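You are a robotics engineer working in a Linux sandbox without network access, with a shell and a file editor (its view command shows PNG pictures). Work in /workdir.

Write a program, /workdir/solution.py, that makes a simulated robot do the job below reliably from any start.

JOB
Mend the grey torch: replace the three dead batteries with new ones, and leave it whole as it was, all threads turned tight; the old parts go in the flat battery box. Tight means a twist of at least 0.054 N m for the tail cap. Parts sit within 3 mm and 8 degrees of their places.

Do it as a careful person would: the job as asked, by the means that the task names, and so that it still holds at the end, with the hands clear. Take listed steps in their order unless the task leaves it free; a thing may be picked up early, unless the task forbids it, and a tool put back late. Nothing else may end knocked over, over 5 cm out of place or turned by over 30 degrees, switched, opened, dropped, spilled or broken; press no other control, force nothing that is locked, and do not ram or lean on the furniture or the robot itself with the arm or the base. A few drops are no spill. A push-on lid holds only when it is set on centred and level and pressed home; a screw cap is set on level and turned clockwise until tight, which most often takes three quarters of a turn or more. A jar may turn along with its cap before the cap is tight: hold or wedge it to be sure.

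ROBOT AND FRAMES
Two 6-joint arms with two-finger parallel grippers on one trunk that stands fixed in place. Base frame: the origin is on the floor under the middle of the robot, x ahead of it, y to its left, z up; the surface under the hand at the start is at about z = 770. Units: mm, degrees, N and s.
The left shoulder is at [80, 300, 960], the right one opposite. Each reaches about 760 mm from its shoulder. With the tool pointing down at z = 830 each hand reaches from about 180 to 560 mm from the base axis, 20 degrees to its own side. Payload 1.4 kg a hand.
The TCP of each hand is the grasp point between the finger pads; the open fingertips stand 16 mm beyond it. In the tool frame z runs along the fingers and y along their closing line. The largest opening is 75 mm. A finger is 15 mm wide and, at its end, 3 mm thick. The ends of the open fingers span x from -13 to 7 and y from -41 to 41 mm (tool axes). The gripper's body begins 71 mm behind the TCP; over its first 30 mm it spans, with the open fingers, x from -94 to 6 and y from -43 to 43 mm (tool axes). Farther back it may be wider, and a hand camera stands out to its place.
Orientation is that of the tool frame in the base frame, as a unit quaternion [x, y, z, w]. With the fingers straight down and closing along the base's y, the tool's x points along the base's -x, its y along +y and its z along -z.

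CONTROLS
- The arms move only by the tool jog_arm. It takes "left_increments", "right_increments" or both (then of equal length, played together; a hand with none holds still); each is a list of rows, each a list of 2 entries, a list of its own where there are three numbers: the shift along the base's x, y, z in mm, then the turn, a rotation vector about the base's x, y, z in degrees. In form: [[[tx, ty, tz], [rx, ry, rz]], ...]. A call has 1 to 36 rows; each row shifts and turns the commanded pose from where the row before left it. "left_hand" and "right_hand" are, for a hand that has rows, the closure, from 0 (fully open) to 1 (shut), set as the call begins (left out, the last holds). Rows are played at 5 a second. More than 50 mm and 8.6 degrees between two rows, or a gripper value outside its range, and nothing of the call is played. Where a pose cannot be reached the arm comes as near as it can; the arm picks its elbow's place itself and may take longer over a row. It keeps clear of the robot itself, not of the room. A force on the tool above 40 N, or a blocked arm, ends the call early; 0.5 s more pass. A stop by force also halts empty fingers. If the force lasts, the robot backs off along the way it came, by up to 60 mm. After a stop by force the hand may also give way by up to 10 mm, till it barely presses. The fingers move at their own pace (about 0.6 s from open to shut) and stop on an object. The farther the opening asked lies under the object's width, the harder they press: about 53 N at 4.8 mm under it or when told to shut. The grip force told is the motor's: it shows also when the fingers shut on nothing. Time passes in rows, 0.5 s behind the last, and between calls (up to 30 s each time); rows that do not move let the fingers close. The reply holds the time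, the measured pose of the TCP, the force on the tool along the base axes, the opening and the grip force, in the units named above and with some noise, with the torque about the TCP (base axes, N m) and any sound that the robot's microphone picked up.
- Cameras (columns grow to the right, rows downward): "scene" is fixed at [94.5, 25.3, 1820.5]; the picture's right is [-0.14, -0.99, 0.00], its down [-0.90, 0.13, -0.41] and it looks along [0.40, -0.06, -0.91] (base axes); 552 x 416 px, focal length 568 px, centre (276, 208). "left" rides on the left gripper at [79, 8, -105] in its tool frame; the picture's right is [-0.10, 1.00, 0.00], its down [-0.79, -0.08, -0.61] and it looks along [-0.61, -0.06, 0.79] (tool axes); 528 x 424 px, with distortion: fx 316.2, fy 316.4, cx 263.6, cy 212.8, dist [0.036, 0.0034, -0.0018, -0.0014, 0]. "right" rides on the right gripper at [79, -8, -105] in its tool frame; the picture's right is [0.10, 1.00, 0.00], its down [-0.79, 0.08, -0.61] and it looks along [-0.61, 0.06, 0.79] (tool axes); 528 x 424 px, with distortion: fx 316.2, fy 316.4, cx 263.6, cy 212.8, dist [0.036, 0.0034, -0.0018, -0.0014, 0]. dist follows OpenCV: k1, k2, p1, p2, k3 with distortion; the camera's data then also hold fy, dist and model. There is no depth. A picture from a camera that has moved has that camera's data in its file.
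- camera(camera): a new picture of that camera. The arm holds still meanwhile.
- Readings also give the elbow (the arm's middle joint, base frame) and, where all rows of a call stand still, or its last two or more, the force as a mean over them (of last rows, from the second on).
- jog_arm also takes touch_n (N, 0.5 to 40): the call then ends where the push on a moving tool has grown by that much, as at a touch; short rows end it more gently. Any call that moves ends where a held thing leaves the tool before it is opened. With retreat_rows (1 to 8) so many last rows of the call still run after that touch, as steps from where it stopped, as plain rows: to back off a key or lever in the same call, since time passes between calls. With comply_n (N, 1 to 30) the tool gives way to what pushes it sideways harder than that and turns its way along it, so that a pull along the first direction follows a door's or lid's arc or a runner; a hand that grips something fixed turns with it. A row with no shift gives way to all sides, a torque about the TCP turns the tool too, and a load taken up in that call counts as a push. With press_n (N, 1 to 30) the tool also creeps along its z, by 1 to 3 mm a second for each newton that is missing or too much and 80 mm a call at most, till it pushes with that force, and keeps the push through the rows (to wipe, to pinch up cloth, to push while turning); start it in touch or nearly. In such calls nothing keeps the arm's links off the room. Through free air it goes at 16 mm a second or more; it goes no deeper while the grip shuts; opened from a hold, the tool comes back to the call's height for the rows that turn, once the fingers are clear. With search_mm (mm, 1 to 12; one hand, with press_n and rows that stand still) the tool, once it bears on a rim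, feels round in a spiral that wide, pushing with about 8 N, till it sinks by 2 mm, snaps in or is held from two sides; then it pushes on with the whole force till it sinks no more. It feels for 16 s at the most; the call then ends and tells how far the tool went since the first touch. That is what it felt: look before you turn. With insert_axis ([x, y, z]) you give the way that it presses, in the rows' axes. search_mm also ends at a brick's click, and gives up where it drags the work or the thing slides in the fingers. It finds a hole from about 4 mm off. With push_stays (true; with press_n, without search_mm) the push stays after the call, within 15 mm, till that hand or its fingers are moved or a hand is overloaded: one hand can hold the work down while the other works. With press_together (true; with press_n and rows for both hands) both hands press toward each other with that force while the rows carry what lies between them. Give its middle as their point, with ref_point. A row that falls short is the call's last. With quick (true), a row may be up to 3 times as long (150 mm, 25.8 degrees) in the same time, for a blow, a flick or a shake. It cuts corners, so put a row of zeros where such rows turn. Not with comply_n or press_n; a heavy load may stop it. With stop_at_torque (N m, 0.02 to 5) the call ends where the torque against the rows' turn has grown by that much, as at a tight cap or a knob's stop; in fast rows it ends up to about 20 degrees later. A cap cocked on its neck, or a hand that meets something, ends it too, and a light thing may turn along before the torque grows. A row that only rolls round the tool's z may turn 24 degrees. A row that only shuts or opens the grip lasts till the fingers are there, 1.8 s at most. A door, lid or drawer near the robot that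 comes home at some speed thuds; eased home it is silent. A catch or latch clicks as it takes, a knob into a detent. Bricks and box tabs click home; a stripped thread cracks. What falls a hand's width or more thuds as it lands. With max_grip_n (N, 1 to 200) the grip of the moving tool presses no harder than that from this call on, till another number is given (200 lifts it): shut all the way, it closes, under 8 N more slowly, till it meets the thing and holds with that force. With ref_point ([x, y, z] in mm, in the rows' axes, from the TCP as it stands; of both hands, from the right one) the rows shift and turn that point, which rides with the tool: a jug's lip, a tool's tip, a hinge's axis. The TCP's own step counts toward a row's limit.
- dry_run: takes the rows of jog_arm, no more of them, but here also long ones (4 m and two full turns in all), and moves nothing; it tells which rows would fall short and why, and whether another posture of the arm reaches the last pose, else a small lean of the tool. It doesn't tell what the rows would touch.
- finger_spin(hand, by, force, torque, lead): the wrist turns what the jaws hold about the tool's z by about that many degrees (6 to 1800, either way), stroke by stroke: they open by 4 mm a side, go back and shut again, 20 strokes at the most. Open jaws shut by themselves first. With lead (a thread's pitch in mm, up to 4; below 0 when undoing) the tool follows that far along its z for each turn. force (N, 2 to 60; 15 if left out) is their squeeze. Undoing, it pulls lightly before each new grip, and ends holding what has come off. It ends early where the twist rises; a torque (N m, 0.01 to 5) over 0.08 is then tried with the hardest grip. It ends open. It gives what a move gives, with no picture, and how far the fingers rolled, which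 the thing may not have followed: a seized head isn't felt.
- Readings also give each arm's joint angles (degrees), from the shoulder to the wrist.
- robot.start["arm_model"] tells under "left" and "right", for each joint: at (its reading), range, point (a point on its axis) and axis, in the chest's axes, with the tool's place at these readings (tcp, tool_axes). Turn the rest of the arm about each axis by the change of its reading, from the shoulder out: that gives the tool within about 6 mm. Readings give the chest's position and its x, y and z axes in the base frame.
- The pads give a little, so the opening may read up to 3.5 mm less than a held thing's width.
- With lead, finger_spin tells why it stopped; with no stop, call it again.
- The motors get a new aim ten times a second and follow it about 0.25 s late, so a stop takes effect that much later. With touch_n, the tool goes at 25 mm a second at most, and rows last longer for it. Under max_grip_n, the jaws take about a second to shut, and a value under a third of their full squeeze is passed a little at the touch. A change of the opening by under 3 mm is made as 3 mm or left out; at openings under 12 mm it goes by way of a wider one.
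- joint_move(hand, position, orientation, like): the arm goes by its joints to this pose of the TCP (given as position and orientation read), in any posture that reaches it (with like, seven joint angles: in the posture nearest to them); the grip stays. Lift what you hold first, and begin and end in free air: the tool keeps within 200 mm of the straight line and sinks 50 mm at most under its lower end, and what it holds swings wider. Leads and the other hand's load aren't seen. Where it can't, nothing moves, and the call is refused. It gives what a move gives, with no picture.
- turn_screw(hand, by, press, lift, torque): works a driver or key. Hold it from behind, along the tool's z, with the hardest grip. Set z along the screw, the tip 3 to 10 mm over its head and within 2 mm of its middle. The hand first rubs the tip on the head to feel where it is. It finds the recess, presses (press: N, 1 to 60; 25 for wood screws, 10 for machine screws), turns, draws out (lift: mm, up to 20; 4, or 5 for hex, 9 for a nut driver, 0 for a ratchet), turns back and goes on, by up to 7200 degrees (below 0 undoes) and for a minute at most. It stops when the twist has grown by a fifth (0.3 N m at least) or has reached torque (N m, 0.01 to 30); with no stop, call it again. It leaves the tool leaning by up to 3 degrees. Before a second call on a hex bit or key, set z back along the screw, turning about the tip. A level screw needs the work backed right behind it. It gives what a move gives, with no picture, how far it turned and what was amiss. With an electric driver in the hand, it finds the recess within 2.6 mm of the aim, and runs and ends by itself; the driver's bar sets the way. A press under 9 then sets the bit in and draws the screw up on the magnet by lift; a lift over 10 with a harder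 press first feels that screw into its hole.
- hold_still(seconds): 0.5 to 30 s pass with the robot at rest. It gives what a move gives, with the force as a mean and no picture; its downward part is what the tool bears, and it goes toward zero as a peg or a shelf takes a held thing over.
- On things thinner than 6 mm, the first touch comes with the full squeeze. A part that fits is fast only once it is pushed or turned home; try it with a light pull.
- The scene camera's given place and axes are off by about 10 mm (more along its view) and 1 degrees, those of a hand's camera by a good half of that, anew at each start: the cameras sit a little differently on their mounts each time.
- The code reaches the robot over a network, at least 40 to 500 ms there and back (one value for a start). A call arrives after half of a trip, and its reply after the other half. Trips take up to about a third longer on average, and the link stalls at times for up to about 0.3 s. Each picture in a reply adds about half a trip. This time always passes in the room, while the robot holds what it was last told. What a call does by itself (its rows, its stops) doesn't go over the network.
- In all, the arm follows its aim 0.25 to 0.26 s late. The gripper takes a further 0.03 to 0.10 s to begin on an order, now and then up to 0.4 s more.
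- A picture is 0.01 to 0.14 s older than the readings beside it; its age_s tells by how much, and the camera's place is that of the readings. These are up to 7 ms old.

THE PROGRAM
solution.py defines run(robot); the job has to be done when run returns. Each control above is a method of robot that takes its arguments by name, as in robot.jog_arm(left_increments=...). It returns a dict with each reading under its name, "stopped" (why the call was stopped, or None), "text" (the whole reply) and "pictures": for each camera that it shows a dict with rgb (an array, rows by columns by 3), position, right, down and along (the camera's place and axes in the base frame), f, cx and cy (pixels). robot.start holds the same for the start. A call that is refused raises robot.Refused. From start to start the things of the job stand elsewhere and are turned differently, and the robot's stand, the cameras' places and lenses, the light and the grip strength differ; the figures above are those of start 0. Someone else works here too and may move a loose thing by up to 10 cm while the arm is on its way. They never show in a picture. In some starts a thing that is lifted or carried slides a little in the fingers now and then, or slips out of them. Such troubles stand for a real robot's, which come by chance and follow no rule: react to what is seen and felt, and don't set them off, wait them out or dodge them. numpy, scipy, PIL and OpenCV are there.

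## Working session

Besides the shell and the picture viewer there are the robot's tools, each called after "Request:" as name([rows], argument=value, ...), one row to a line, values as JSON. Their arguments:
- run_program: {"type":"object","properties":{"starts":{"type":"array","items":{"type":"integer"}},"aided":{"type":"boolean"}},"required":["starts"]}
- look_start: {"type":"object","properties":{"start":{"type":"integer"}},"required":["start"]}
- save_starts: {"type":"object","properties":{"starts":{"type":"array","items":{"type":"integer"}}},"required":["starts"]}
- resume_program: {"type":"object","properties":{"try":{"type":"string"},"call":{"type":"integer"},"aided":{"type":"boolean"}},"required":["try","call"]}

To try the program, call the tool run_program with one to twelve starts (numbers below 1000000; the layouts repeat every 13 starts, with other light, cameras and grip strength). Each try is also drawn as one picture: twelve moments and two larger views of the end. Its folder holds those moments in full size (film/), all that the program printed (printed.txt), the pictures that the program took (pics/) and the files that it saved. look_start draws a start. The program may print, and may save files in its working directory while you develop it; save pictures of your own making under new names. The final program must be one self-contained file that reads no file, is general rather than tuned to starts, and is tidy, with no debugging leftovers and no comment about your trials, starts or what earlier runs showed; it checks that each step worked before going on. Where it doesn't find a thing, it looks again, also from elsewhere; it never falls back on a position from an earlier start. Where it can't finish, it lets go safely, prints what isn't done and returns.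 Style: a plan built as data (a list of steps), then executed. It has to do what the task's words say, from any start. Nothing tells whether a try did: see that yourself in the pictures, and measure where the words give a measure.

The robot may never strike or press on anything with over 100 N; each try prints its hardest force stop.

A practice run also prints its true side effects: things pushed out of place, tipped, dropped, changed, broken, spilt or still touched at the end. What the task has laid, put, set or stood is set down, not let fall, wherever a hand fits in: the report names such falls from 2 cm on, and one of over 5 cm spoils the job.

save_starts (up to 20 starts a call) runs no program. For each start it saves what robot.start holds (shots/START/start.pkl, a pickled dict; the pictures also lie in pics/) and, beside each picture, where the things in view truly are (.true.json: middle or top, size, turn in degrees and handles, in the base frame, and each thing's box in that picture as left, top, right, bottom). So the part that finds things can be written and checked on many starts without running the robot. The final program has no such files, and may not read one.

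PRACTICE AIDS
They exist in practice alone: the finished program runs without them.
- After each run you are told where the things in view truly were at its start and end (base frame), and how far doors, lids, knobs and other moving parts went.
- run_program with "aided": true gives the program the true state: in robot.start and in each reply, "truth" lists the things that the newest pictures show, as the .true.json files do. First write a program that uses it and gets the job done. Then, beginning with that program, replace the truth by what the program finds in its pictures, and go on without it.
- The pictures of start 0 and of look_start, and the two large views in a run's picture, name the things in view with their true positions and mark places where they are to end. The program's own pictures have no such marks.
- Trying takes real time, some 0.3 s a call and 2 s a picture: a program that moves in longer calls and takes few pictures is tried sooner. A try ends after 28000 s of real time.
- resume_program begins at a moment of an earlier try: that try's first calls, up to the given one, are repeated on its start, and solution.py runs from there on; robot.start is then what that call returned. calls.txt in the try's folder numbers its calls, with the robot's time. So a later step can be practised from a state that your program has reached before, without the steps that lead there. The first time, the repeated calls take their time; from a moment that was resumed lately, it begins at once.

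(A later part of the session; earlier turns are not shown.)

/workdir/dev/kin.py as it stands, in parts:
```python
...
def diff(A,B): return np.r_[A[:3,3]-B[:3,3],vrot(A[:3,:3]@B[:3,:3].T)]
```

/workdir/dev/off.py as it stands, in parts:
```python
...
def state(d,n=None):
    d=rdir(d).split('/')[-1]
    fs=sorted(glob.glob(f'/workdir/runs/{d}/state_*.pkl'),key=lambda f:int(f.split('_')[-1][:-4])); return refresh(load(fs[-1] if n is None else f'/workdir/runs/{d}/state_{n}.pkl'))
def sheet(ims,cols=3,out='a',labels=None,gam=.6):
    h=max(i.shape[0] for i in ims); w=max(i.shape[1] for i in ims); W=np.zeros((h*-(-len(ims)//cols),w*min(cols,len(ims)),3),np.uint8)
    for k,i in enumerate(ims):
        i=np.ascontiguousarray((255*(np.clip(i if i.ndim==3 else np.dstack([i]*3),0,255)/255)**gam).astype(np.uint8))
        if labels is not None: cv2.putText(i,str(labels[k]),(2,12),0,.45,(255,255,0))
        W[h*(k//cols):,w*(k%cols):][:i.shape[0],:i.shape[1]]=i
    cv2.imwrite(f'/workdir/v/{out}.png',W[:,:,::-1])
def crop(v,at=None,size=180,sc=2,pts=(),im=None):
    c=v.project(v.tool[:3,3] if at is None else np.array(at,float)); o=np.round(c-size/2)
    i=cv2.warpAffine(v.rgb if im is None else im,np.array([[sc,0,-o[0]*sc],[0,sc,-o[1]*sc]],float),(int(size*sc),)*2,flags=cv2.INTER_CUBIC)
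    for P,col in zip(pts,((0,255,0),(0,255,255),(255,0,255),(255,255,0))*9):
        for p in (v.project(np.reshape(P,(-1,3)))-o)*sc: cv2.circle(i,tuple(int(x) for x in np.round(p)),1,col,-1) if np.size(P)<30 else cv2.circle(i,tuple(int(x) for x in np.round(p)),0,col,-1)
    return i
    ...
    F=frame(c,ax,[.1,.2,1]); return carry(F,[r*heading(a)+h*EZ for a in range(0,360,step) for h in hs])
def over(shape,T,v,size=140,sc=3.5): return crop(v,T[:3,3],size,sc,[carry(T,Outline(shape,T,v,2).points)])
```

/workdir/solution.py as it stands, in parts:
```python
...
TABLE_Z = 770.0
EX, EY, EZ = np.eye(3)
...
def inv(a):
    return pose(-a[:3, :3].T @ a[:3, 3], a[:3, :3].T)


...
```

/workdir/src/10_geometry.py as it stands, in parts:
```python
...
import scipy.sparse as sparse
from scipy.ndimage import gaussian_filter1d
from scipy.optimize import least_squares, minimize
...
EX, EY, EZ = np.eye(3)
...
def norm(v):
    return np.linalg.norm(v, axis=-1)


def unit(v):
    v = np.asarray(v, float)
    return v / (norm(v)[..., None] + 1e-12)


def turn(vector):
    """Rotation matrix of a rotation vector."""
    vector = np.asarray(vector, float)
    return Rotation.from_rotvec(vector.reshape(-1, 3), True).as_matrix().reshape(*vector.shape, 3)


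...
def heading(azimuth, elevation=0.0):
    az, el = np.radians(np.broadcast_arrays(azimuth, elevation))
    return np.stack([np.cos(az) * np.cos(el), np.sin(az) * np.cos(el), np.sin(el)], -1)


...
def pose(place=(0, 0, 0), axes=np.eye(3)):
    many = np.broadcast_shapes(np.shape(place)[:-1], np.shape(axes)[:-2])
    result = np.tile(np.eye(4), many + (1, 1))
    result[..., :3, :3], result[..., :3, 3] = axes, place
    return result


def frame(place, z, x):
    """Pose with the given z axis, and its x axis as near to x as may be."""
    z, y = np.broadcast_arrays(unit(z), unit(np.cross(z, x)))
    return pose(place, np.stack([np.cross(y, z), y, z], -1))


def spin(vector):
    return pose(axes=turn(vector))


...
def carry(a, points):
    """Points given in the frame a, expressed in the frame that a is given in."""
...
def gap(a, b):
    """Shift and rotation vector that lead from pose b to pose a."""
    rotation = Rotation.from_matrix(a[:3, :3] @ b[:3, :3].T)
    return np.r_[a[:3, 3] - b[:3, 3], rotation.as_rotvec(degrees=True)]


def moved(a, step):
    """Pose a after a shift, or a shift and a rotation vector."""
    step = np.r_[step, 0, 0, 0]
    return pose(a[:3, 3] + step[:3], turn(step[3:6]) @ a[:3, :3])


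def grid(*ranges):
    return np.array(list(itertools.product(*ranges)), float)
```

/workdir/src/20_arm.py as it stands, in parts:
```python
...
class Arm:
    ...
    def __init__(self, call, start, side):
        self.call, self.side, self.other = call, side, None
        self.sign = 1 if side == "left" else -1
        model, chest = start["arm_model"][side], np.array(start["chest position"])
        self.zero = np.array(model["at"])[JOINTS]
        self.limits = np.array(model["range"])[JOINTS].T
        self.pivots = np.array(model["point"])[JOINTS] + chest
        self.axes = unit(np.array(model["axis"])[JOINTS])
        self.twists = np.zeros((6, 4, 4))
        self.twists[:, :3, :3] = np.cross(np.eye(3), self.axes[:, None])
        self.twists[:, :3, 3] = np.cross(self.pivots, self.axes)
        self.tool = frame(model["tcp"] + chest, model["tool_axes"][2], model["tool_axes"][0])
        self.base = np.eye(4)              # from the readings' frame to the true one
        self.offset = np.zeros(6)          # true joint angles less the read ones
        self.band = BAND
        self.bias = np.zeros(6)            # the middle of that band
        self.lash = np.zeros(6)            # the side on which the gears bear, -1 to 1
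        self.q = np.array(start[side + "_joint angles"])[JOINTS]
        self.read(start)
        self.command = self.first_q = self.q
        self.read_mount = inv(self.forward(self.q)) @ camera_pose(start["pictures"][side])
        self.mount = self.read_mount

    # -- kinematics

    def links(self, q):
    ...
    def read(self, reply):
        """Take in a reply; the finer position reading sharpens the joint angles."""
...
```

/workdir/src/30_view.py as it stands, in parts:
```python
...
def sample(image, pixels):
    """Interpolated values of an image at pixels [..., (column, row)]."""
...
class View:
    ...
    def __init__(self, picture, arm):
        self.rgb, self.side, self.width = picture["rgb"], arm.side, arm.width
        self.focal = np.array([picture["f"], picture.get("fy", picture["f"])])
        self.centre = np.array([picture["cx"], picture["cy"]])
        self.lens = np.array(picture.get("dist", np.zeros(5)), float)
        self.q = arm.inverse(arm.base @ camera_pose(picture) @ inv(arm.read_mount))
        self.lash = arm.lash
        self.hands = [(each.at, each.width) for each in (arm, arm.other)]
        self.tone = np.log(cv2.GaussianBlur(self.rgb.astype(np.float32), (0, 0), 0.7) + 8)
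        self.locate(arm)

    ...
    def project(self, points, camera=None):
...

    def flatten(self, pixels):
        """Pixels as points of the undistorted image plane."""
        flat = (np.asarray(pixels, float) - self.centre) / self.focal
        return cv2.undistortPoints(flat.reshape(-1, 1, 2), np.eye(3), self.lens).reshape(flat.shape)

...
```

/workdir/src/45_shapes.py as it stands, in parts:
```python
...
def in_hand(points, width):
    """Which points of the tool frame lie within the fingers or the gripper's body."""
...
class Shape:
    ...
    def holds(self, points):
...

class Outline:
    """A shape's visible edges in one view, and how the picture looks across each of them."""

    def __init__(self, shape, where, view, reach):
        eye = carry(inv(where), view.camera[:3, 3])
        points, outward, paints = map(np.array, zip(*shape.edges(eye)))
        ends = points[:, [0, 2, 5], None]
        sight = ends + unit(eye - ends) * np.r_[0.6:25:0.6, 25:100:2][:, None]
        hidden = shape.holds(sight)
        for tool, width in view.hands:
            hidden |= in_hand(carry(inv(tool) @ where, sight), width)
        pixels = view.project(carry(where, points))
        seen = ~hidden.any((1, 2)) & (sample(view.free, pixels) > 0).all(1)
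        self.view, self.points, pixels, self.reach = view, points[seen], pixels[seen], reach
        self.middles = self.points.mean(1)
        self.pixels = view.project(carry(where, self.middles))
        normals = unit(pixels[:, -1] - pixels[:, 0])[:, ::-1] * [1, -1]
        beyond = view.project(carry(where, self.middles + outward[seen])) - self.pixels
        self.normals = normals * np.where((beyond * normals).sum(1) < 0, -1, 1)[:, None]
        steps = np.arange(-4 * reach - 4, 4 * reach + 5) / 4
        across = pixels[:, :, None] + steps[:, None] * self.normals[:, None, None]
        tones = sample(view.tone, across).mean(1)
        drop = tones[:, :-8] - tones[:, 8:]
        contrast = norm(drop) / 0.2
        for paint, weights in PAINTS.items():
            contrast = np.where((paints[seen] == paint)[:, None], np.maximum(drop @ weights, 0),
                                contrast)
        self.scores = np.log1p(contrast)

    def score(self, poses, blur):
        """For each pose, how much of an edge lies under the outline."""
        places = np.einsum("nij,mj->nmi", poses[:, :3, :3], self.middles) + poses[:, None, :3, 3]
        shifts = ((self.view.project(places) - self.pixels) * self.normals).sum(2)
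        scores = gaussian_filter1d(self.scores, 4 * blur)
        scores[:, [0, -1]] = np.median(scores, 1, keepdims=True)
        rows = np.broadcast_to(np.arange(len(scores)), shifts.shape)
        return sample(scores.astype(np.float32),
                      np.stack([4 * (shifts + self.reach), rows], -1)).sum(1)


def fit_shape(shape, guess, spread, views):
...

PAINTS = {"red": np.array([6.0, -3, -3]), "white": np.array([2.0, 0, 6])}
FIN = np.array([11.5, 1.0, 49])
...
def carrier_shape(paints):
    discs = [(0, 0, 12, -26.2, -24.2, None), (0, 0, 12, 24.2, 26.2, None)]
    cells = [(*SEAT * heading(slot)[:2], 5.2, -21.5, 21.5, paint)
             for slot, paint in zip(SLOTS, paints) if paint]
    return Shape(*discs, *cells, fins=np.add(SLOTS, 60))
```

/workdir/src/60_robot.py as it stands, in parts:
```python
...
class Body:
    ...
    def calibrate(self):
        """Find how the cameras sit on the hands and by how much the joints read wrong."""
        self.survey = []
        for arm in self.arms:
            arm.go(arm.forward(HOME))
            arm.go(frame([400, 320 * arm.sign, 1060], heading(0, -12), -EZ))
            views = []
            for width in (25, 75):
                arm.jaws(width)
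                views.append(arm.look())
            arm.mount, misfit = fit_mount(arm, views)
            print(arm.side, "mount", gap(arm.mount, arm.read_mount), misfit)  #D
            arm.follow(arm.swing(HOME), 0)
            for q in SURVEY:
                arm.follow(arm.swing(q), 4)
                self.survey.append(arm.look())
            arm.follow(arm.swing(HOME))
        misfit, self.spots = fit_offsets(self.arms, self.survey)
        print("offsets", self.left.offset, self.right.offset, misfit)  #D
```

```bash
cd /workdir && cat > dev/t15.py <<'E'
exec(open('/workdir/dev/off.py').read())
import warnings; warnings.simplefilter('ignore')
def tones(V,P):
    S=[]
    for v in V:
        px=v.project(P); S.append(np.where(sample(v.free,px)[...,None]>0,sample(v.tone,px),np.nan))
    return np.nanmedian(np.reshape(S,(-1,3)),0)
f=lambda t:np.round([t.mean(),t[0]-t[1],t[1]-t[2]],2)
ims=[]
for s in (0,1,2,3,4,5,6,7,9,10,11):
    j=state(f'014_start{s}',72); T={t['name']:t for v in j.survey for t in v.truth}
    at=lambda n,z:pose([*T[n].get('centre',T[n].get('top'))[:2],z],turn(EZ*T[n]['yaw']))
    for side in('left','right'):
        V=[v for v in j.survey if v.side==side]
        tb=tones(V,grid(range(345,370,5),range(0,60,5),[768]))
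        if s in(0,2,3,5,9): print(s,side[0],'table',f(tb),'stand',f(tones(V,carry(at('battery stand',790),grid(range(-60,60,5),range(-25,25,5),[0])))-tb),'card',f(tones(V,carry(at('torch leaflet',770),grid(range(-150,150,5),[-90],[0])))-tb),'box',f(tones(V,carry(at('flat battery box',805),grid(range(-40,40,5),range(0,30,5),[0])))-tb),'board',f(tones(V,carry(at('assembly board',777),grid(range(-275,-265,2),range(-90,90,5),[0])))-tb))
    c=at('flat battery box',800)[:3,3]; W=[v for v in j.survey if sample(v.free,v.project(c[None]))[0]]; print(s,len(W),end='; ')
    if s in(0,2,3,5): ims+=[crop(max(W,key=lambda v:unit(v.camera[:3,3]-c)[2]),c,130,2)]+[crop(v,at('battery stand',800)[:3,3],200,1.3) for v in j.survey[2:3]]+[crop(v,at('torch',820)[:3,3],200,1.3) for v in (j.survey[5],j.survey[20])]
sheet(ims,4)
E
python3 dev/t15.py
```

```text
0 l table [4.05 0.07 0.2 ] stand [0.75 0.11 0.3 ] card [ 1.17 -0.05 -0.07] box [-0.08  0.37  0.03] board [ 0.59 -0.33 -0.3 ]
0 r table [4.01 0.1  0.24] stand [0.83 0.11 0.3 ] card [ 1.23 -0.05 -0.08] box [0.07 0.4  0.04] board [ 0.67 -0.33 -0.31]
0 15; 1 18; 2 l table [3.42 0.1  0.29] stand [0.93 0.15 0.17] card [ 1.5  -0.05 -0.13] box [ 0.51  0.36 -0.03] board [ 0.77 -0.31 -0.35]
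2 r table [3.63 0.11 0.3 ] stand [1.14 0.13 0.26] card [ 1.61 -0.06 -0.13] box [ 0.35  0.39 -0.03] board [ 0.72 -0.31 -0.32]
2 13; 3 l table [3.68 0.17 0.31] stand [0.88 0.12 0.25] card [ 1.43 -0.07 -0.13] box [ 0.25  0.38 -0.02] board [ 0.77 -0.34 -0.35]
3 r table [3.83 0.06 0.22] stand [0.57 0.09 0.19] card [ 1.45 -0.06 -0.1 ] box [ 0.28  0.37 -0.  ] board [ 0.68 -0.33 -0.31]
3 25; 4 8; 5 l table [3.93 0.07 0.23] stand [0.64 0.07 0.22] card [ 1.36 -0.06 -0.09] box [-0.63  0.39  0.1 ] board [ 0.78 -0.34 -0.32]
5 r table [3.87 0.1  0.22] stand [0.91 0.09 0.28] card [ 1.35 -0.07 -0.08] box [0.28 0.37 0.02] board [ 0.78 -0.34 -0.31]
5 8; 6 21; 7 24; Traceback (most recent call last):
  File "/workdir/dev/t15.py", line 16, in <module>
    if s in(0,2,3,5,9): print(s,side[0],'table',f(tb),'stand',f(tones(V,carry(at('battery stand',790),grid(range(-60,60,5),range(-25,25,5),[0])))-tb),'card',f(tones(V,carry(at('torch leaflet',770),grid(range(-150,150,5),[-90],[0])))-tb),'box',f(tones(V,carry(at('flat battery box',805),grid(range(-40,40,5),range(0,30,5),[0])))-tb),'board',f(tones(V,carry(at('assembly board',777),grid(range(-275,-265,2),range(-90,90,5),[0])))-tb))
                                                                                                                                                                                                                                                                                                                                                                    ~~^^^^^^^^^^^^^^^^^^^^^^
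  File "/workdir/dev/t15.py", line 12, in <lambda>
    at=lambda n,z:pose([*T[n].get('centre',T[n].get('top'))[:2],z],turn(EZ*T[n]['yaw']))
                         ~^^^
KeyError: 'assembly board'
```

View /workdir/v/a.png

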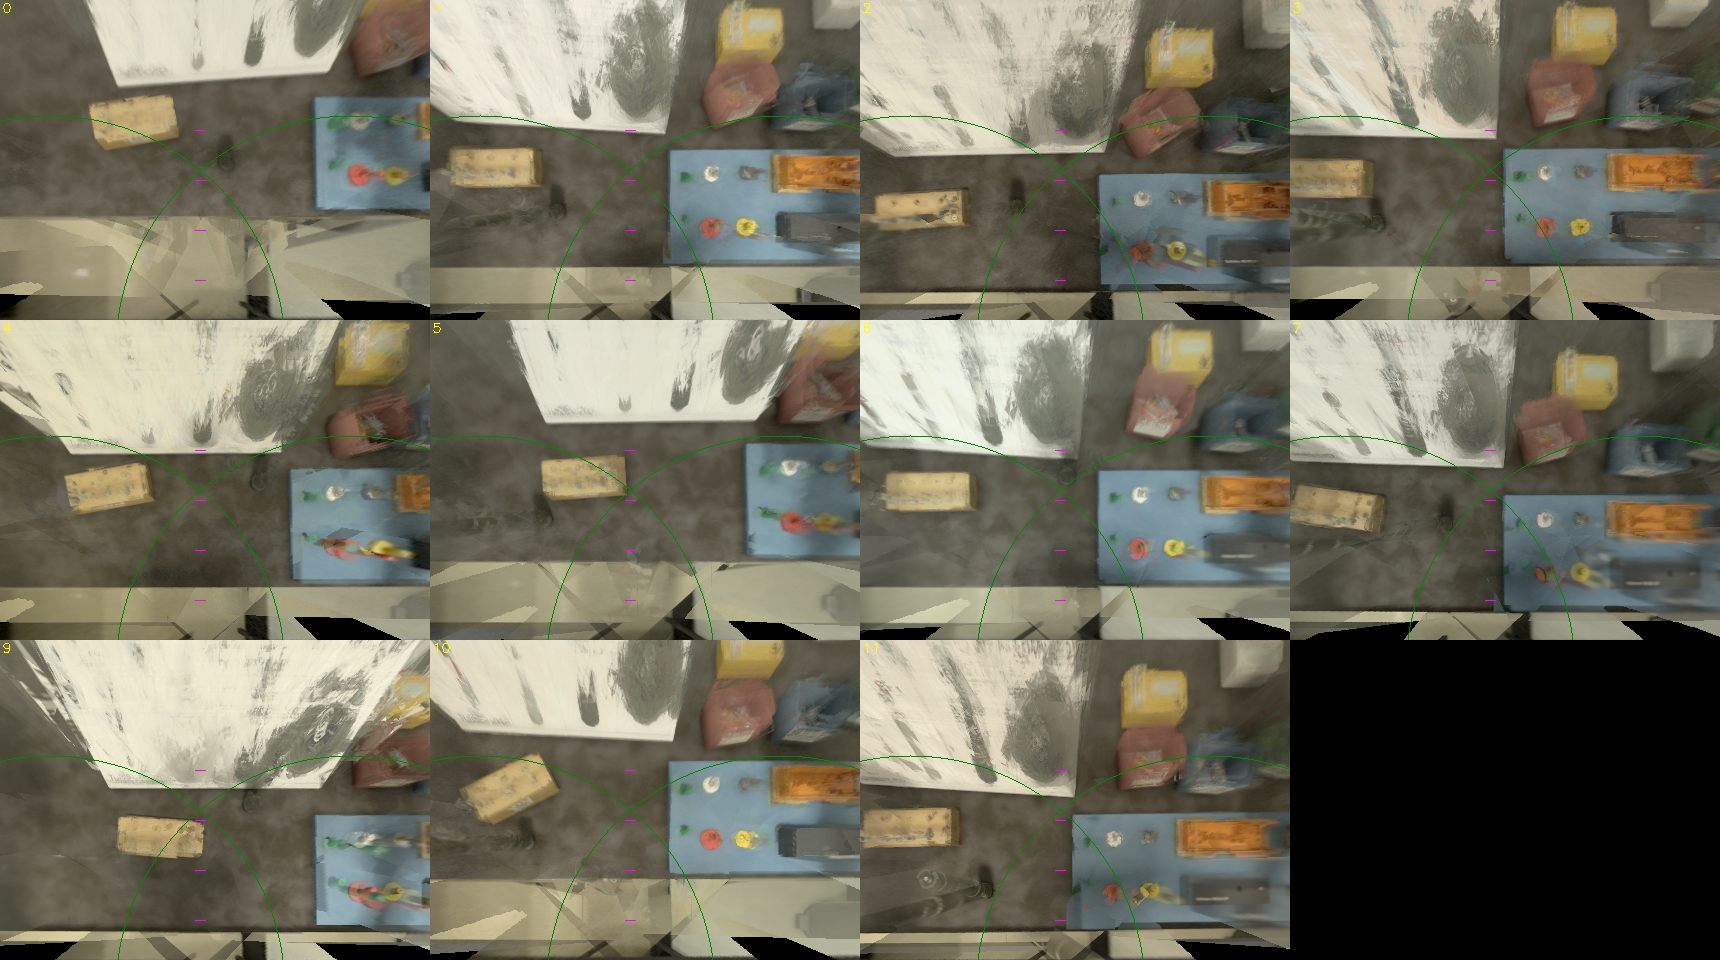

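```bash
cd /workdir && python3 - <<'E'
s=open('src/30_view.py').read()
s=s.replace('''        self.lash = arm.lash
''','''        self.lash, self.ground = arm.lash, arm.ground
''')
s=s.replace('''    def flatten(self, pixels):''','''    def colour(self):
        """Lightness, redness and yellowness of each pixel, against the table top's."""
        return (self.tone - self.ground) @ np.float32([[1 / 3, 1, 0], [1 / 3, -1, 1], [1 / 3, 0, -1]])

    def values(self, image, points):
        """What an image of this view holds where points of the room lie; NaN if unseen."""
        pixels = self.project(points)
        values = sample(image, pixels)
        values[sample(self.free, pixels) == 0] = np.nan
        return values

    def flatten(self, pixels):''')
s+='''def consensus(values):
    """The median over the views that see a point; NaN where none does."""
    ranked = np.sort(values, 0)
    count = np.isfinite(ranked).sum(0, keepdims=True)
    return np.take_along_axis(ranked, np.r_[(count - 1) // 2, count // 2], 0).mean(0)


'''
open('src/30_view.py','w').write(s)
s=open('src/20_arm.py').read()
s=s.replace('''        self.mount = self.read_mount
''','''        self.mount = self.read_mount
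        self.ground = np.zeros(3, np.float32)      # the table top's tone in this camera
        self.load = None                           # the thing in the fingers
''')
open('src/20_arm.py','w').write(s)
E
cat > src/50_room.py <<'E'
# ---------------------------------------------------------------- the room

MAP_STEP = 4.0
MAP = grid(np.arange(140, 800, MAP_STEP), np.arange(-560, 560, MAP_STEP), [0]).reshape(165, -1, 3)
STAND = np.array([150.0, 68, 22])
BOX = np.array([95.0, 75, 42])
CLUTTER_HEIGHT = 44
CARD_LEAN = 27


def colour_map(views, height):
    """Lightness, redness and yellowness over the map, for what lies at a height."""
    seen = [view.values(view.colour(), MAP + height * EZ) for view in views]
    return np.moveaxis(consensus(seen), -1, 0)


def opened(mask, size):
    return cv2.morphologyEx(mask.astype(np.uint8), cv2.MORPH_OPEN, np.ones((size, size))) > 0


def find_rectangle(mask, size, height):
    """Pose of the upright box whose top covers a mask of the map best, and how well (0 to 1)."""
    offsets = grid(*[np.arange(-25, 26) * MAP_STEP] * 2, [0]).reshape(51, 51, 3)
    best = (None, -1)
    for yaw in range(0, 180, 4):
        out = (np.abs(offsets @ turn(yaw * EZ)) - size / 2)[..., :2].max(-1)
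        inside, around = out < 0, (out > 0) & (out < 14)
        match = cv2.filter2D(np.float32(mask), -1, inside / inside.sum() - around / around.sum())
        if match.max() > best[1]:
            middle = MAP.reshape(-1, 3)[match.argmax()] + (height - size[2] / 2) * EZ
            best = pose(middle, turn(yaw * EZ)), match.max()
    return best


def box_distance(where, size, points):
    out = np.abs(carry(inv(where), points)) - np.divide(size, 2)
    return norm(np.maximum(out, 0)) + np.minimum(out.max(-1), 0)


class Room:
    """The table, and what stands on it besides the torch's parts and the cells."""

    def __init__(self, views):
        self.top = TABLE_Z - 2
        light, red, yellow = colour_map(views, self.top)
        bare = (light < 0.55) & (np.abs(red) < 0.17) & (np.abs(yellow) < 0.2)
        rows = opened(bare[:, 125:190].mean(1, keepdims=True) > 0.55, 13)
        self.edge = MAP[rows.argmax(), 0, 0]
        self.find_card((light > 0.85) & (np.abs(red) < 0.17) & (yellow < 0.08))
        self.stand = self.box = None
        self.find_stand(views)
        self.find_box(views)
        clutter = opened(~bare, 3) & (MAP[..., 0] > self.edge + 10)
        if self.stand is not None:
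            clutter &= box_distance(self.stand, STAND, MAP + self.top * EZ) > 25
        self.clutter = MAP_STEP * cv2.distanceTransform(np.uint8(~clutter), cv2.DIST_L2, 5)

    def find_card(self, white):
        white = opened(white & (MAP[..., 0] > self.edge + 150), 3)
        foot = MAP[white.argmax(0), np.arange(white.shape[1])][white.any(0)]

        def on_line(choice):
            point, yaw = choice
            return np.abs((foot - point) @ heading(yaw)) < 6

        line = max(itertools.product(foot[::4], range(-30, 31)), key=lambda c: on_line(c).sum())
        ends = foot[on_line(line)][[0, -1]]
        lean = frame(ends.mean(0) + self.top * EZ, EZ, ends[0] - ends[1]) @ spin(-CARD_LEAN * EX)
        self.card = lean @ pose([0, 45, 150]), [norm(ends[0] - ends[1]) + 10, 100, 320]

    def find_stand(self, views):
        light, red, yellow = colour_map(views, self.top + STAND[2])
        wood = (light > 0.35) & (red > 0) & (red + yellow > 0.17) & (yellow < 0.55)
        where, match = find_rectangle(wood & (MAP[..., 0] > self.edge), STAND, self.top + STAND[2])
        print("stand", where[:3, 3], match)  #D
        if match > 0.55:
            self.stand = where
        return match > 0.55

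    def find_box(self, views):
        _, red, yellow = colour_map(views, self.top + BOX[2])
        where, match = find_rectangle((red > 0.2) & (yellow < 0.25), BOX, self.top + BOX[2])
        print("box", where[:3, 3], match)  #D
        if match > 0.4:
            self.box = where
        return match > 0.4

    def distance(self, points):
        """How far points are from everything but the table top."""
        beside = sample(self.clutter, ((points - MAP[0, 0]) / MAP_STEP)[..., 1::-1])
        above = points[..., 2] - self.top - CLUTTER_HEIGHT
        gaps = [np.where(beside > 0, np.hypot(beside, np.maximum(above, 0)), above),
                box_distance(*self.card, points),
                box_distance(pose([0, 0, 850]), [270, 900, 130], points)]
        gaps += [box_distance(where, size, points)
                 for where, size in ((self.stand, STAND), (self.box, BOX)) if where is not None]
        return np.min(gaps, 0)


E
python3 - <<'E'
s=open('/workdir/src/60_robot.py').read()
s=s.replace('''        print("offsets", self.left.offset, self.right.offset, misfit)  #D
''','''        print("offsets", self.left.offset, self.right.offset, misfit)  #D

    def map_room(self):
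        patch = grid(range(330, 460, 6), range(-20, 200, 6), [TABLE_Z])
        for arm in self.arms:
            views = [view for view in self.survey if view.side == arm.side]
            tones = consensus([view.values(view.tone, patch) for view in views])
            tones = tones[np.argsort(tones.sum(1))]
            arm.ground = np.median(tones[len(tones) // 6:len(tones) * 2 // 3], 0)
            for view in views:
                view.ground = arm.ground
        self.room = Room(self.survey)
''')
open('/workdir/src/60_robot.py','w').write(s)
E
cat > dev/t15.py <<'E'
exec(open('/workdir/dev/off.py').read())
sheet([np.zeros((8,8,3))]); ims=[]
for s in (0,1,2,3,4,5,6,7,9,10,11):
    j=state(f'014_start{s}',72); T={t['name']:t for v in j.survey for t in v.truth}; t=time.time(); j.map_room(); r=j.room
    print('  ',s,round(time.time()-t,1),'edge',r.edge,'card',r.card[0][:3,3],round(r.card[1][0]),[(T[n].get('centre',T[n].get('top'))[:2]) for n in('battery stand','flat battery box','torch leaflet')])
    ims.append(np.dstack([np.clip(r.distance(MAP+h*EZ),0,40)*6 for h in(775,805,850)])[::-1,::-1]*(.5+.5*(MAP[::-1,:,:1]>r.edge)))
sheet(ims,4)
E
python3 dev/t15.py
```

```text
stand [504. 124. 779.] 0.78452426
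box [ 644. -340.  789.] 0.6263593
   0 1.3 edge 324.0 card [716.02 -37.89 881.22] 435 [[511.0, 123.0], [659.0, -355.0], [701.0, -39.0]]
stand [420. 248. 779.] 0.81005985
box [ 544. -192.  789.] 0.68999034
   1 1.2 edge 228.0 card [621.82 139.01 881.22] 443 [[427.0, 254.0], [557.0, -197.0], [608.0, 134.0]]
stand [340. 252. 779.] 0.6694317
box [ 492. -172.  789.] 0.7048663
   2 1.2 edge 176.0 card [566.19 -12.6  881.22] 730 [[346.0, 256.0], [498.0, -178.0], [554.0, 122.0]]
stand [400. 304. 779.] 0.789101
box [ 544. -120.  789.] 0.69399524
   3 1.3 edge 228.0 card [604.12 201.96 881.22] 438 [[404.0, 310.0], [556.0, -125.0], [589.0, 196.0]]
stand [416. 168. 779.] 0.82767004
box [ 524. -296.  789.] 0.65237916
   4 1.3 edge 228.0 card [608.19  52.   881.22] 434 [[425.0, 172.0], [533.0, -304.0], [595.0, 48.0]]
stand [436.  84. 779.] 0.8378977
box [ 580. -328.  789.] 0.61665624
   5 1.3 edge 280.0 card [674.19 -40.99 881.22] 438 [[444.0, 87.0], [597.0, -340.0], [658.0, -37.0]]
stand [412. 240. 779.] 0.8153797
box [ 556. -172.  789.] 0.79293853
   6 1.3 edge 228.0 card [607.94 170.56 881.22] 359 [[418.0, 243.0], [573.0, -182.0], [598.0, 168.0]]
stand [380. 284. 779.] 0.7982985
box [ 508. -104.  789.] 0.74727285
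   7 1.3 edge 176.0 card [582.12 138.09 881.22] 342 [[384.0, 289.0], [520.0, -107.0], [573.0, 182.0]]
stand [364.  76. 779.] 0.87594545
box [ 500. -340.  789.] 0.6504334
   9 1.3 edge 176.0 card [580.17 -28.02 881.22] 438 [[369.0, 75.0], [509.0, -355.0], [565.0, -30.0]]
stand [452. 220. 779.] 0.77416223
box [ 576. -184.  789.] 0.637701
   10 1.3 edge 284.0 card [681.96 120.87 881.22] 435 [[457.0, 225.0], [586.0, -192.0], [666.0, 121.0]]
stand [380. 272. 779.] 0.77023125
box [ 496. -156.  789.] 0.71842647
   11 1.2 edge 176.0 card [567.92 136.29 881.22] 347 [[390.0, 275.0], [505.0, -161.0], [561.0, 174.0]]
```

View /workdir/v/a.png

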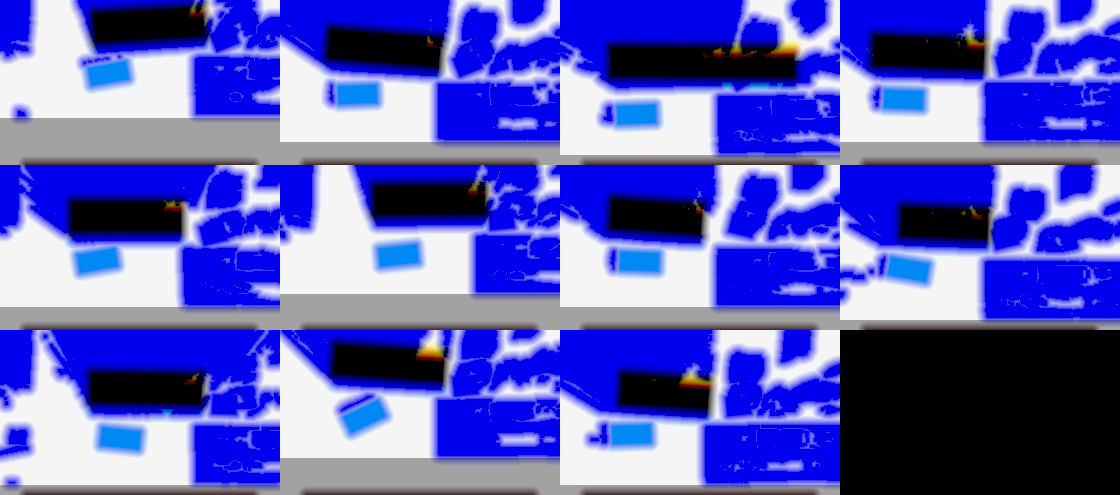

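```bash
cd /workdir && python3 - <<'E'
s=open('src/50_room.py').read()
a=s.index("def find_rectangle"); b=s.index("def box_distance")
s=s[:a]+'''def wooden(light, red, yellow):
    return (light > 0) & (red > 0) & (red + yellow > 0.17) & (yellow > 0.08) & (yellow < 0.6)


def reddish(light, red, yellow):
    return (red > 0.2) & (yellow < 0.25)


def find_block(views, coloured, size, table):
    """Pose of a block or box of some colour on the table, and how well it matches (0 to 1)."""
    mask = coloured(*colour_map(views, table + 2)) & coloured(*colour_map(views, table + size[2]))
    mask = np.float32(binary_fill_holes(mask))
    offsets = grid(*[np.arange(-25, 26) * MAP_STEP] * 2, [0]).reshape(51, 51, 3)
    best = (None, -1)
    for yaw in range(0, 180, 3):
        out = (np.abs(offsets @ turn(yaw * EZ)) - size / 2)[..., :2].max(-1)
        rim, around = (out < 0) & (out > -14), (out > 0) & (out < 14)
        match = cv2.filter2D(mask, -1, rim / rim.sum() - around / around.sum())
        if match.max() > best[1]:
            middle = MAP.reshape(-1, 3)[match.argmax()] + (table + size[2] / 2) * EZ
            best = pose(middle, turn(yaw * EZ)), match.max()
    return best


'''+s[b:]
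a=s.index("    def find_stand"); b=s.index("    def distance")
s=s[:a]+'''    def find_stand(self, views):
        where, match = find_block(views, wooden, STAND, self.top)
        print("stand", where[:3, 3], match)  #D
        self.stand = where if match > 0.5 else self.stand
        return match > 0.5

    def find_box(self, views):
        where, match = find_block(views, reddish, BOX, self.top)
        print("box", where[:3, 3], match)  #D
        self.box = where if match > 0.45 else self.box
        return match > 0.45

'''+s[b:]
s=s.replace("MAP + self.top * EZ) > 25","MAP + self.top * EZ) > np.where(red > -0.17, 55, 0)")
s=s.replace('''        ends = foot[on_line(line)][[0, -1]]
        lean = frame(ends.mean(0) + self.top * EZ, EZ, ends[0] - ends[1]) @ spin(-CARD_LEAN * EX)
        self.card = lean @ pose([0, 45, 150]), [norm(ends[0] - ends[1]) + 10, 100, 320]
''','''        foot = foot[on_line(line)]
        foot = max(np.split(foot, np.flatnonzero(np.diff(foot[:, 1]) > 45) + 1), key=len)
        corner = frame(foot[0] + self.top * EZ, EZ, foot[0] - foot[-1]) @ spin(-CARD_LEAN * EX)
        self.card = corner @ pose(CARD * [-0.49, 0.45, 0.47])
''').replace("box_distance(*self.card, points)","box_distance(self.card, CARD, points)").replace("CARD_LEAN = 27","CARD = np.array([435.0, 100, 320])                          # with the prop behind it\nCARD_LEAN = 27")
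open('src/50_room.py','w').write(s)
s=open('src/10_geometry.py').read().replace("import gaussian_filter1d","import binary_fill_holes, gaussian_filter1d"); open('src/10_geometry.py','w').write(s)

s=open('src/45_shapes.py').read()
a=s.index("class Outline"); b=s.index("PAINTS = ")
s=s[:a]+'''class Outline:
    """A shape's visible edges in one view, and how the picture looks across each of them."""

    def __init__(self, shape, where, view, reach):
        eye = carry(inv(where), view.camera[:3, 3])
        points, outward, paints = map(np.array, zip(*shape.edges(eye)))
        ends = points[:, [0, 2, 5], None]
        sight = ends + unit(eye - ends) * np.r_[0.6:25:0.6, 25:100:2][:, None]
        hidden = shape.holds(sight)
        for tool, width in view.hands:
            hidden |= in_hand(carry(inv(tool) @ where, sight), width)
        pixels = view.project(carry(where, points))
        seen = ~hidden.any((1, 2)) & (sample(view.free, pixels) > 0).all(1)
        self.view, self.points, pixels = view, carry(where, points[seen]), pixels[seen]
        normals = unit(pixels[:, -1] - pixels[:, 0])[:, ::-1] * [1, -1]
        beyond = view.project(carry(where, points[seen, 2] + outward[seen])) - pixels[:, 2]
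        self.normals = normals * np.where((beyond * normals).sum(1) < 0, -1, 1)[:, None]
        steps = np.arange(-4 * reach - 4, 4 * reach + 5) / 4
        across = pixels[:, :, None] + steps[:, None] * self.normals[:, None, None]
        colours = sample(np.exp(view.tone), across).mean(1)
        level = gaussian_filter1d(colours.mean(2), 20)[:, 4:-4, None]
        drop = (colours[:, :-8] - colours[:, 8:]) / level
        contrast = norm(drop) / 0.2
        for paint, weights in PAINTS.items():
            contrast = np.where((paints[seen] == paint)[:, None], np.maximum(drop @ weights, 0),
                                contrast)
        self.scores = np.log1p(contrast)

    def slopes(self, about):
        """By how many pixels each piece moves for a step along and about the axes of a pose."""
        middles = self.points.mean(1)
        nudges = np.array([about @ moved(np.eye(4), step) @ inv(about) for step in np.eye(6) / 10])
        shifts = self.view.project(carry(nudges, middles)) - self.view.project(middles)
        return 10 * (shifts * self.normals).sum(2)


def fit_shape(shape, guess, spread, views, about=None):
    """The pose near guess at which the shape's outline suits the views best.

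    spread tells how far off the guess may be, along and about the axes of a pose. Returns
    the pose and by how much the edges there stand out."""
    def rate(steps):
        columns = np.float32(4 * (steps @ slopes + reach))
        rows = np.broadcast_to(np.arange(len(table), dtype=np.float32), columns.shape).copy()
        edges = cv2.remap(table, columns, rows, cv2.INTER_LINEAR).sum(1)
        return edges - 0.5 * norm(steps + total) ** 2

    spread, random = np.array(spread, float), np.random.default_rng(0)
    about = pose(guess[:3, 3]) if about is None else about
    where, total = guess, np.zeros(6)
    for reach, count, blurs in (48, 15000, (2.5, 1.6, 1)), (16, 0, (1.5, 1, 0.6, 0.3)):
        outlines = [Outline(shape, where, view, reach) for view in views]
        scores = np.vstack([outline.scores for outline in outlines])
        if len(scores) < 6:
            return guess, 0.0
        scores -= scores.mean(1, keepdims=True)
        slopes = np.hstack([outline.slopes(about) for outline in outlines]) * spread[:, None]
        steps = np.vstack([np.zeros((100, 6)), random.normal(size=(count, 6))])
        for blur in blurs:
            table = np.float32(gaussian_filter1d(scores, 4 * blur))
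            scatter = inv(slopes @ slopes.T / len(table) / (0.5 * blur) ** 2 + 5 / blur * np.eye(6))
            for _ in range(3):
                best = steps[np.argsort(-rate(steps))[:100]]
                tries = random.multivariate_normal(np.zeros(6), scatter, (20, 100)) + best
                steps = np.vstack([best, *tries])
        step = steps[np.argsort(-rate(steps))[:1 if count else 20]].mean(0)
        strength = rate(step[None])[0] / len(table)
        change = about @ moved(np.eye(4), step * spread) @ inv(about)
        where, about, total = change @ where, change @ about, total + step
    return where, strength


'''+s[b:]
open('src/45_shapes.py','w').write(s)
s=open('dev/off.py').read().replace("[carry(T,Outline(shape,T,v,2).points)]","[Outline(shape,T,v,2).points]"); open('dev/off.py','w').write(s)
E
sed -i 's/,round(r.card\[1\]\[0\])//; s/r.card\[0\]\[:3,3\]/r.card[:3,3]/' dev/t15.py; python3 dev/t15.py | paste - - - | sed 's/  */ /g'
cat > dev/t16.py <<'E'
exec(open('/workdir/dev/off.py').read())
V=views('023'); S=carrier_shape(['red']*3); ims=[]
for n in (267,280,286,289,290,295):
    v=V[n]; A=v.hands[v.side=='left'][0]; G=A@frame([0,0,7],EY,heading(0,30)); t=time.time()
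    C,s=fit_shape(S,G,[3,3,3,1,20,1],[v],A@pose(7*EZ)); print(n,gap(inv(A)@C,inv(A)@G),round(s,2),round(time.time()-t,2)); ims.append(over(S,C,v,140,2.5))
sheet(ims,3)
E
python3 dev/t16.py
```

```text
stand [508. 124. 779.] 0.8006191	box [ 648. -344. 789.] 0.54065037	 0 1.9 edge 324.0 card [716.16 -37.07 881.58] [[511.0, 123.0], [659.0, -355.0], [701.0, -39.0]]
stand [420. 252. 779.] 0.77054214	box [ 544. -192. 789.] 0.4819909	 1 1.8 edge 228.0 card [621.7 135.41 881.58] [[427.0, 254.0], [557.0, -197.0], [608.0, 134.0]]
stand [340. 260. 779.] 0.5875868	box [ 492. -172. 789.] 0.7532074	 2 1.8 edge 176.0 card [568.38 125.15 881.58] [[346.0, 256.0], [498.0, -178.0], [554.0, 122.0]]
stand [400. 304. 779.] 0.70215005	box [ 544. -124. 789.] 0.46618608	 3 2.0 edge 228.0 card [601.48 202.48 881.58] [[404.0, 310.0], [556.0, -125.0], [589.0, 196.0]]
stand [420. 172. 779.] 0.84967643	box [ 528. -300. 789.] 0.58768195	 4 1.8 edge 228.0 card [608.38 53.15 881.58] [[425.0, 172.0], [533.0, -304.0], [595.0, 48.0]]
stand [440. 84. 779.] 0.9066358	box [ 580. -336. 789.] 0.4412071	 5 2.2 edge 280.0 card [674.38 -41.85 881.58] [[444.0, 87.0], [597.0, -340.0], [658.0, -37.0]]
stand [412. 244. 779.] 0.7845347	box [ 556. -176. 789.] 0.41018605	 6 2.1 edge 228.0 card [610.78 209.19 881.58] [[418.0, 243.0], [573.0, -182.0], [598.0, 168.0]]
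stand [380. 288. 779.] 0.77691317	box [ 508. -104. 789.] 0.56946516	 7 2.4 edge 176.0 card [584. 185.1 881.58] [[384.0, 289.0], [520.0, -107.0], [573.0, 182.0]]
stand [364. 76. 779.] 0.9382716	box [ 484. -344. 789.] 0.39047483	 9 1.9 edge 176.0 card [582.69 129.82 881.58] [[369.0, 75.0], [509.0, -355.0], [565.0, -30.0]]
stand [456. 224. 779.] 0.75694364	box [ 568. -180. 789.] 0.4171163	 10 1.9 edge 284.0 card [682.19 121.55 881.58] [[457.0, 225.0], [586.0, -192.0], [666.0, 121.0]]
stand [380. 288. 779.] 0.67693174	box [ 500. -156. 789.] 0.4504132	 11 1.9 edge 176.0 card [571.29 180.89 881.58] [[390.0, 275.0], [505.0, -161.0], [561.0, 174.0]]
267 [-1.62  0.5   1.08  0.48 11.1   0.15] 0.64 0.18
280 [ 2.09 -3.28  2.73  0.24 10.84  0.22] 0.65 0.16
286 [ 1.89 -2.96  2.53  0.46 11.    0.28] 0.69 0.16
289 [ 0.46 -2.21  2.38  0.35 11.74 -0.14] 0.67 0.15
290 [-1.7   1.02  4.64  0.27 11.53 -0.02] 0.51 0.15
295 [-1.54  0.88  4.7   0.5  11.63  0.06] 0.51 0.15
```

```bash
cd /workdir && python3 - <<'E'
s=open('src/50_room.py').read()
s=s.replace('''        foot = max(np.split(foot, np.flatnonzero(np.diff(foot[:, 1]) > 45) + 1), key=len)
''','''        foot = max((foot[np.abs(foot[:, 1] - y - 212) <= 212] for y in foot[:, 1]), key=len)
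''')
open('src/50_room.py','w').write(s)
E
cat >> dev/t16.py <<'E'
ims=ims[1:5:3]
for s in (0,1,3,5,6,9):
    j=state(f'014_start{s}',72); T={t['name']:t for v in j.survey for t in v.truth}; t=T['flat battery box']; c=np.r_[t.get('centre',t.get('top'))[:2],800]
    W=[v for v in j.survey if sample(v.free,v.project(c+grid([-50,50],[-50,50],[0]))).all()] or j.survey
    ims.append(crop(max(W,key=lambda v:unit(v.camera[:3,3]-c)[2]),c,140,2.5))
sheet(ims,4)
E
python3 dev/t16.py >/dev/null
```

```text
(no output)
```

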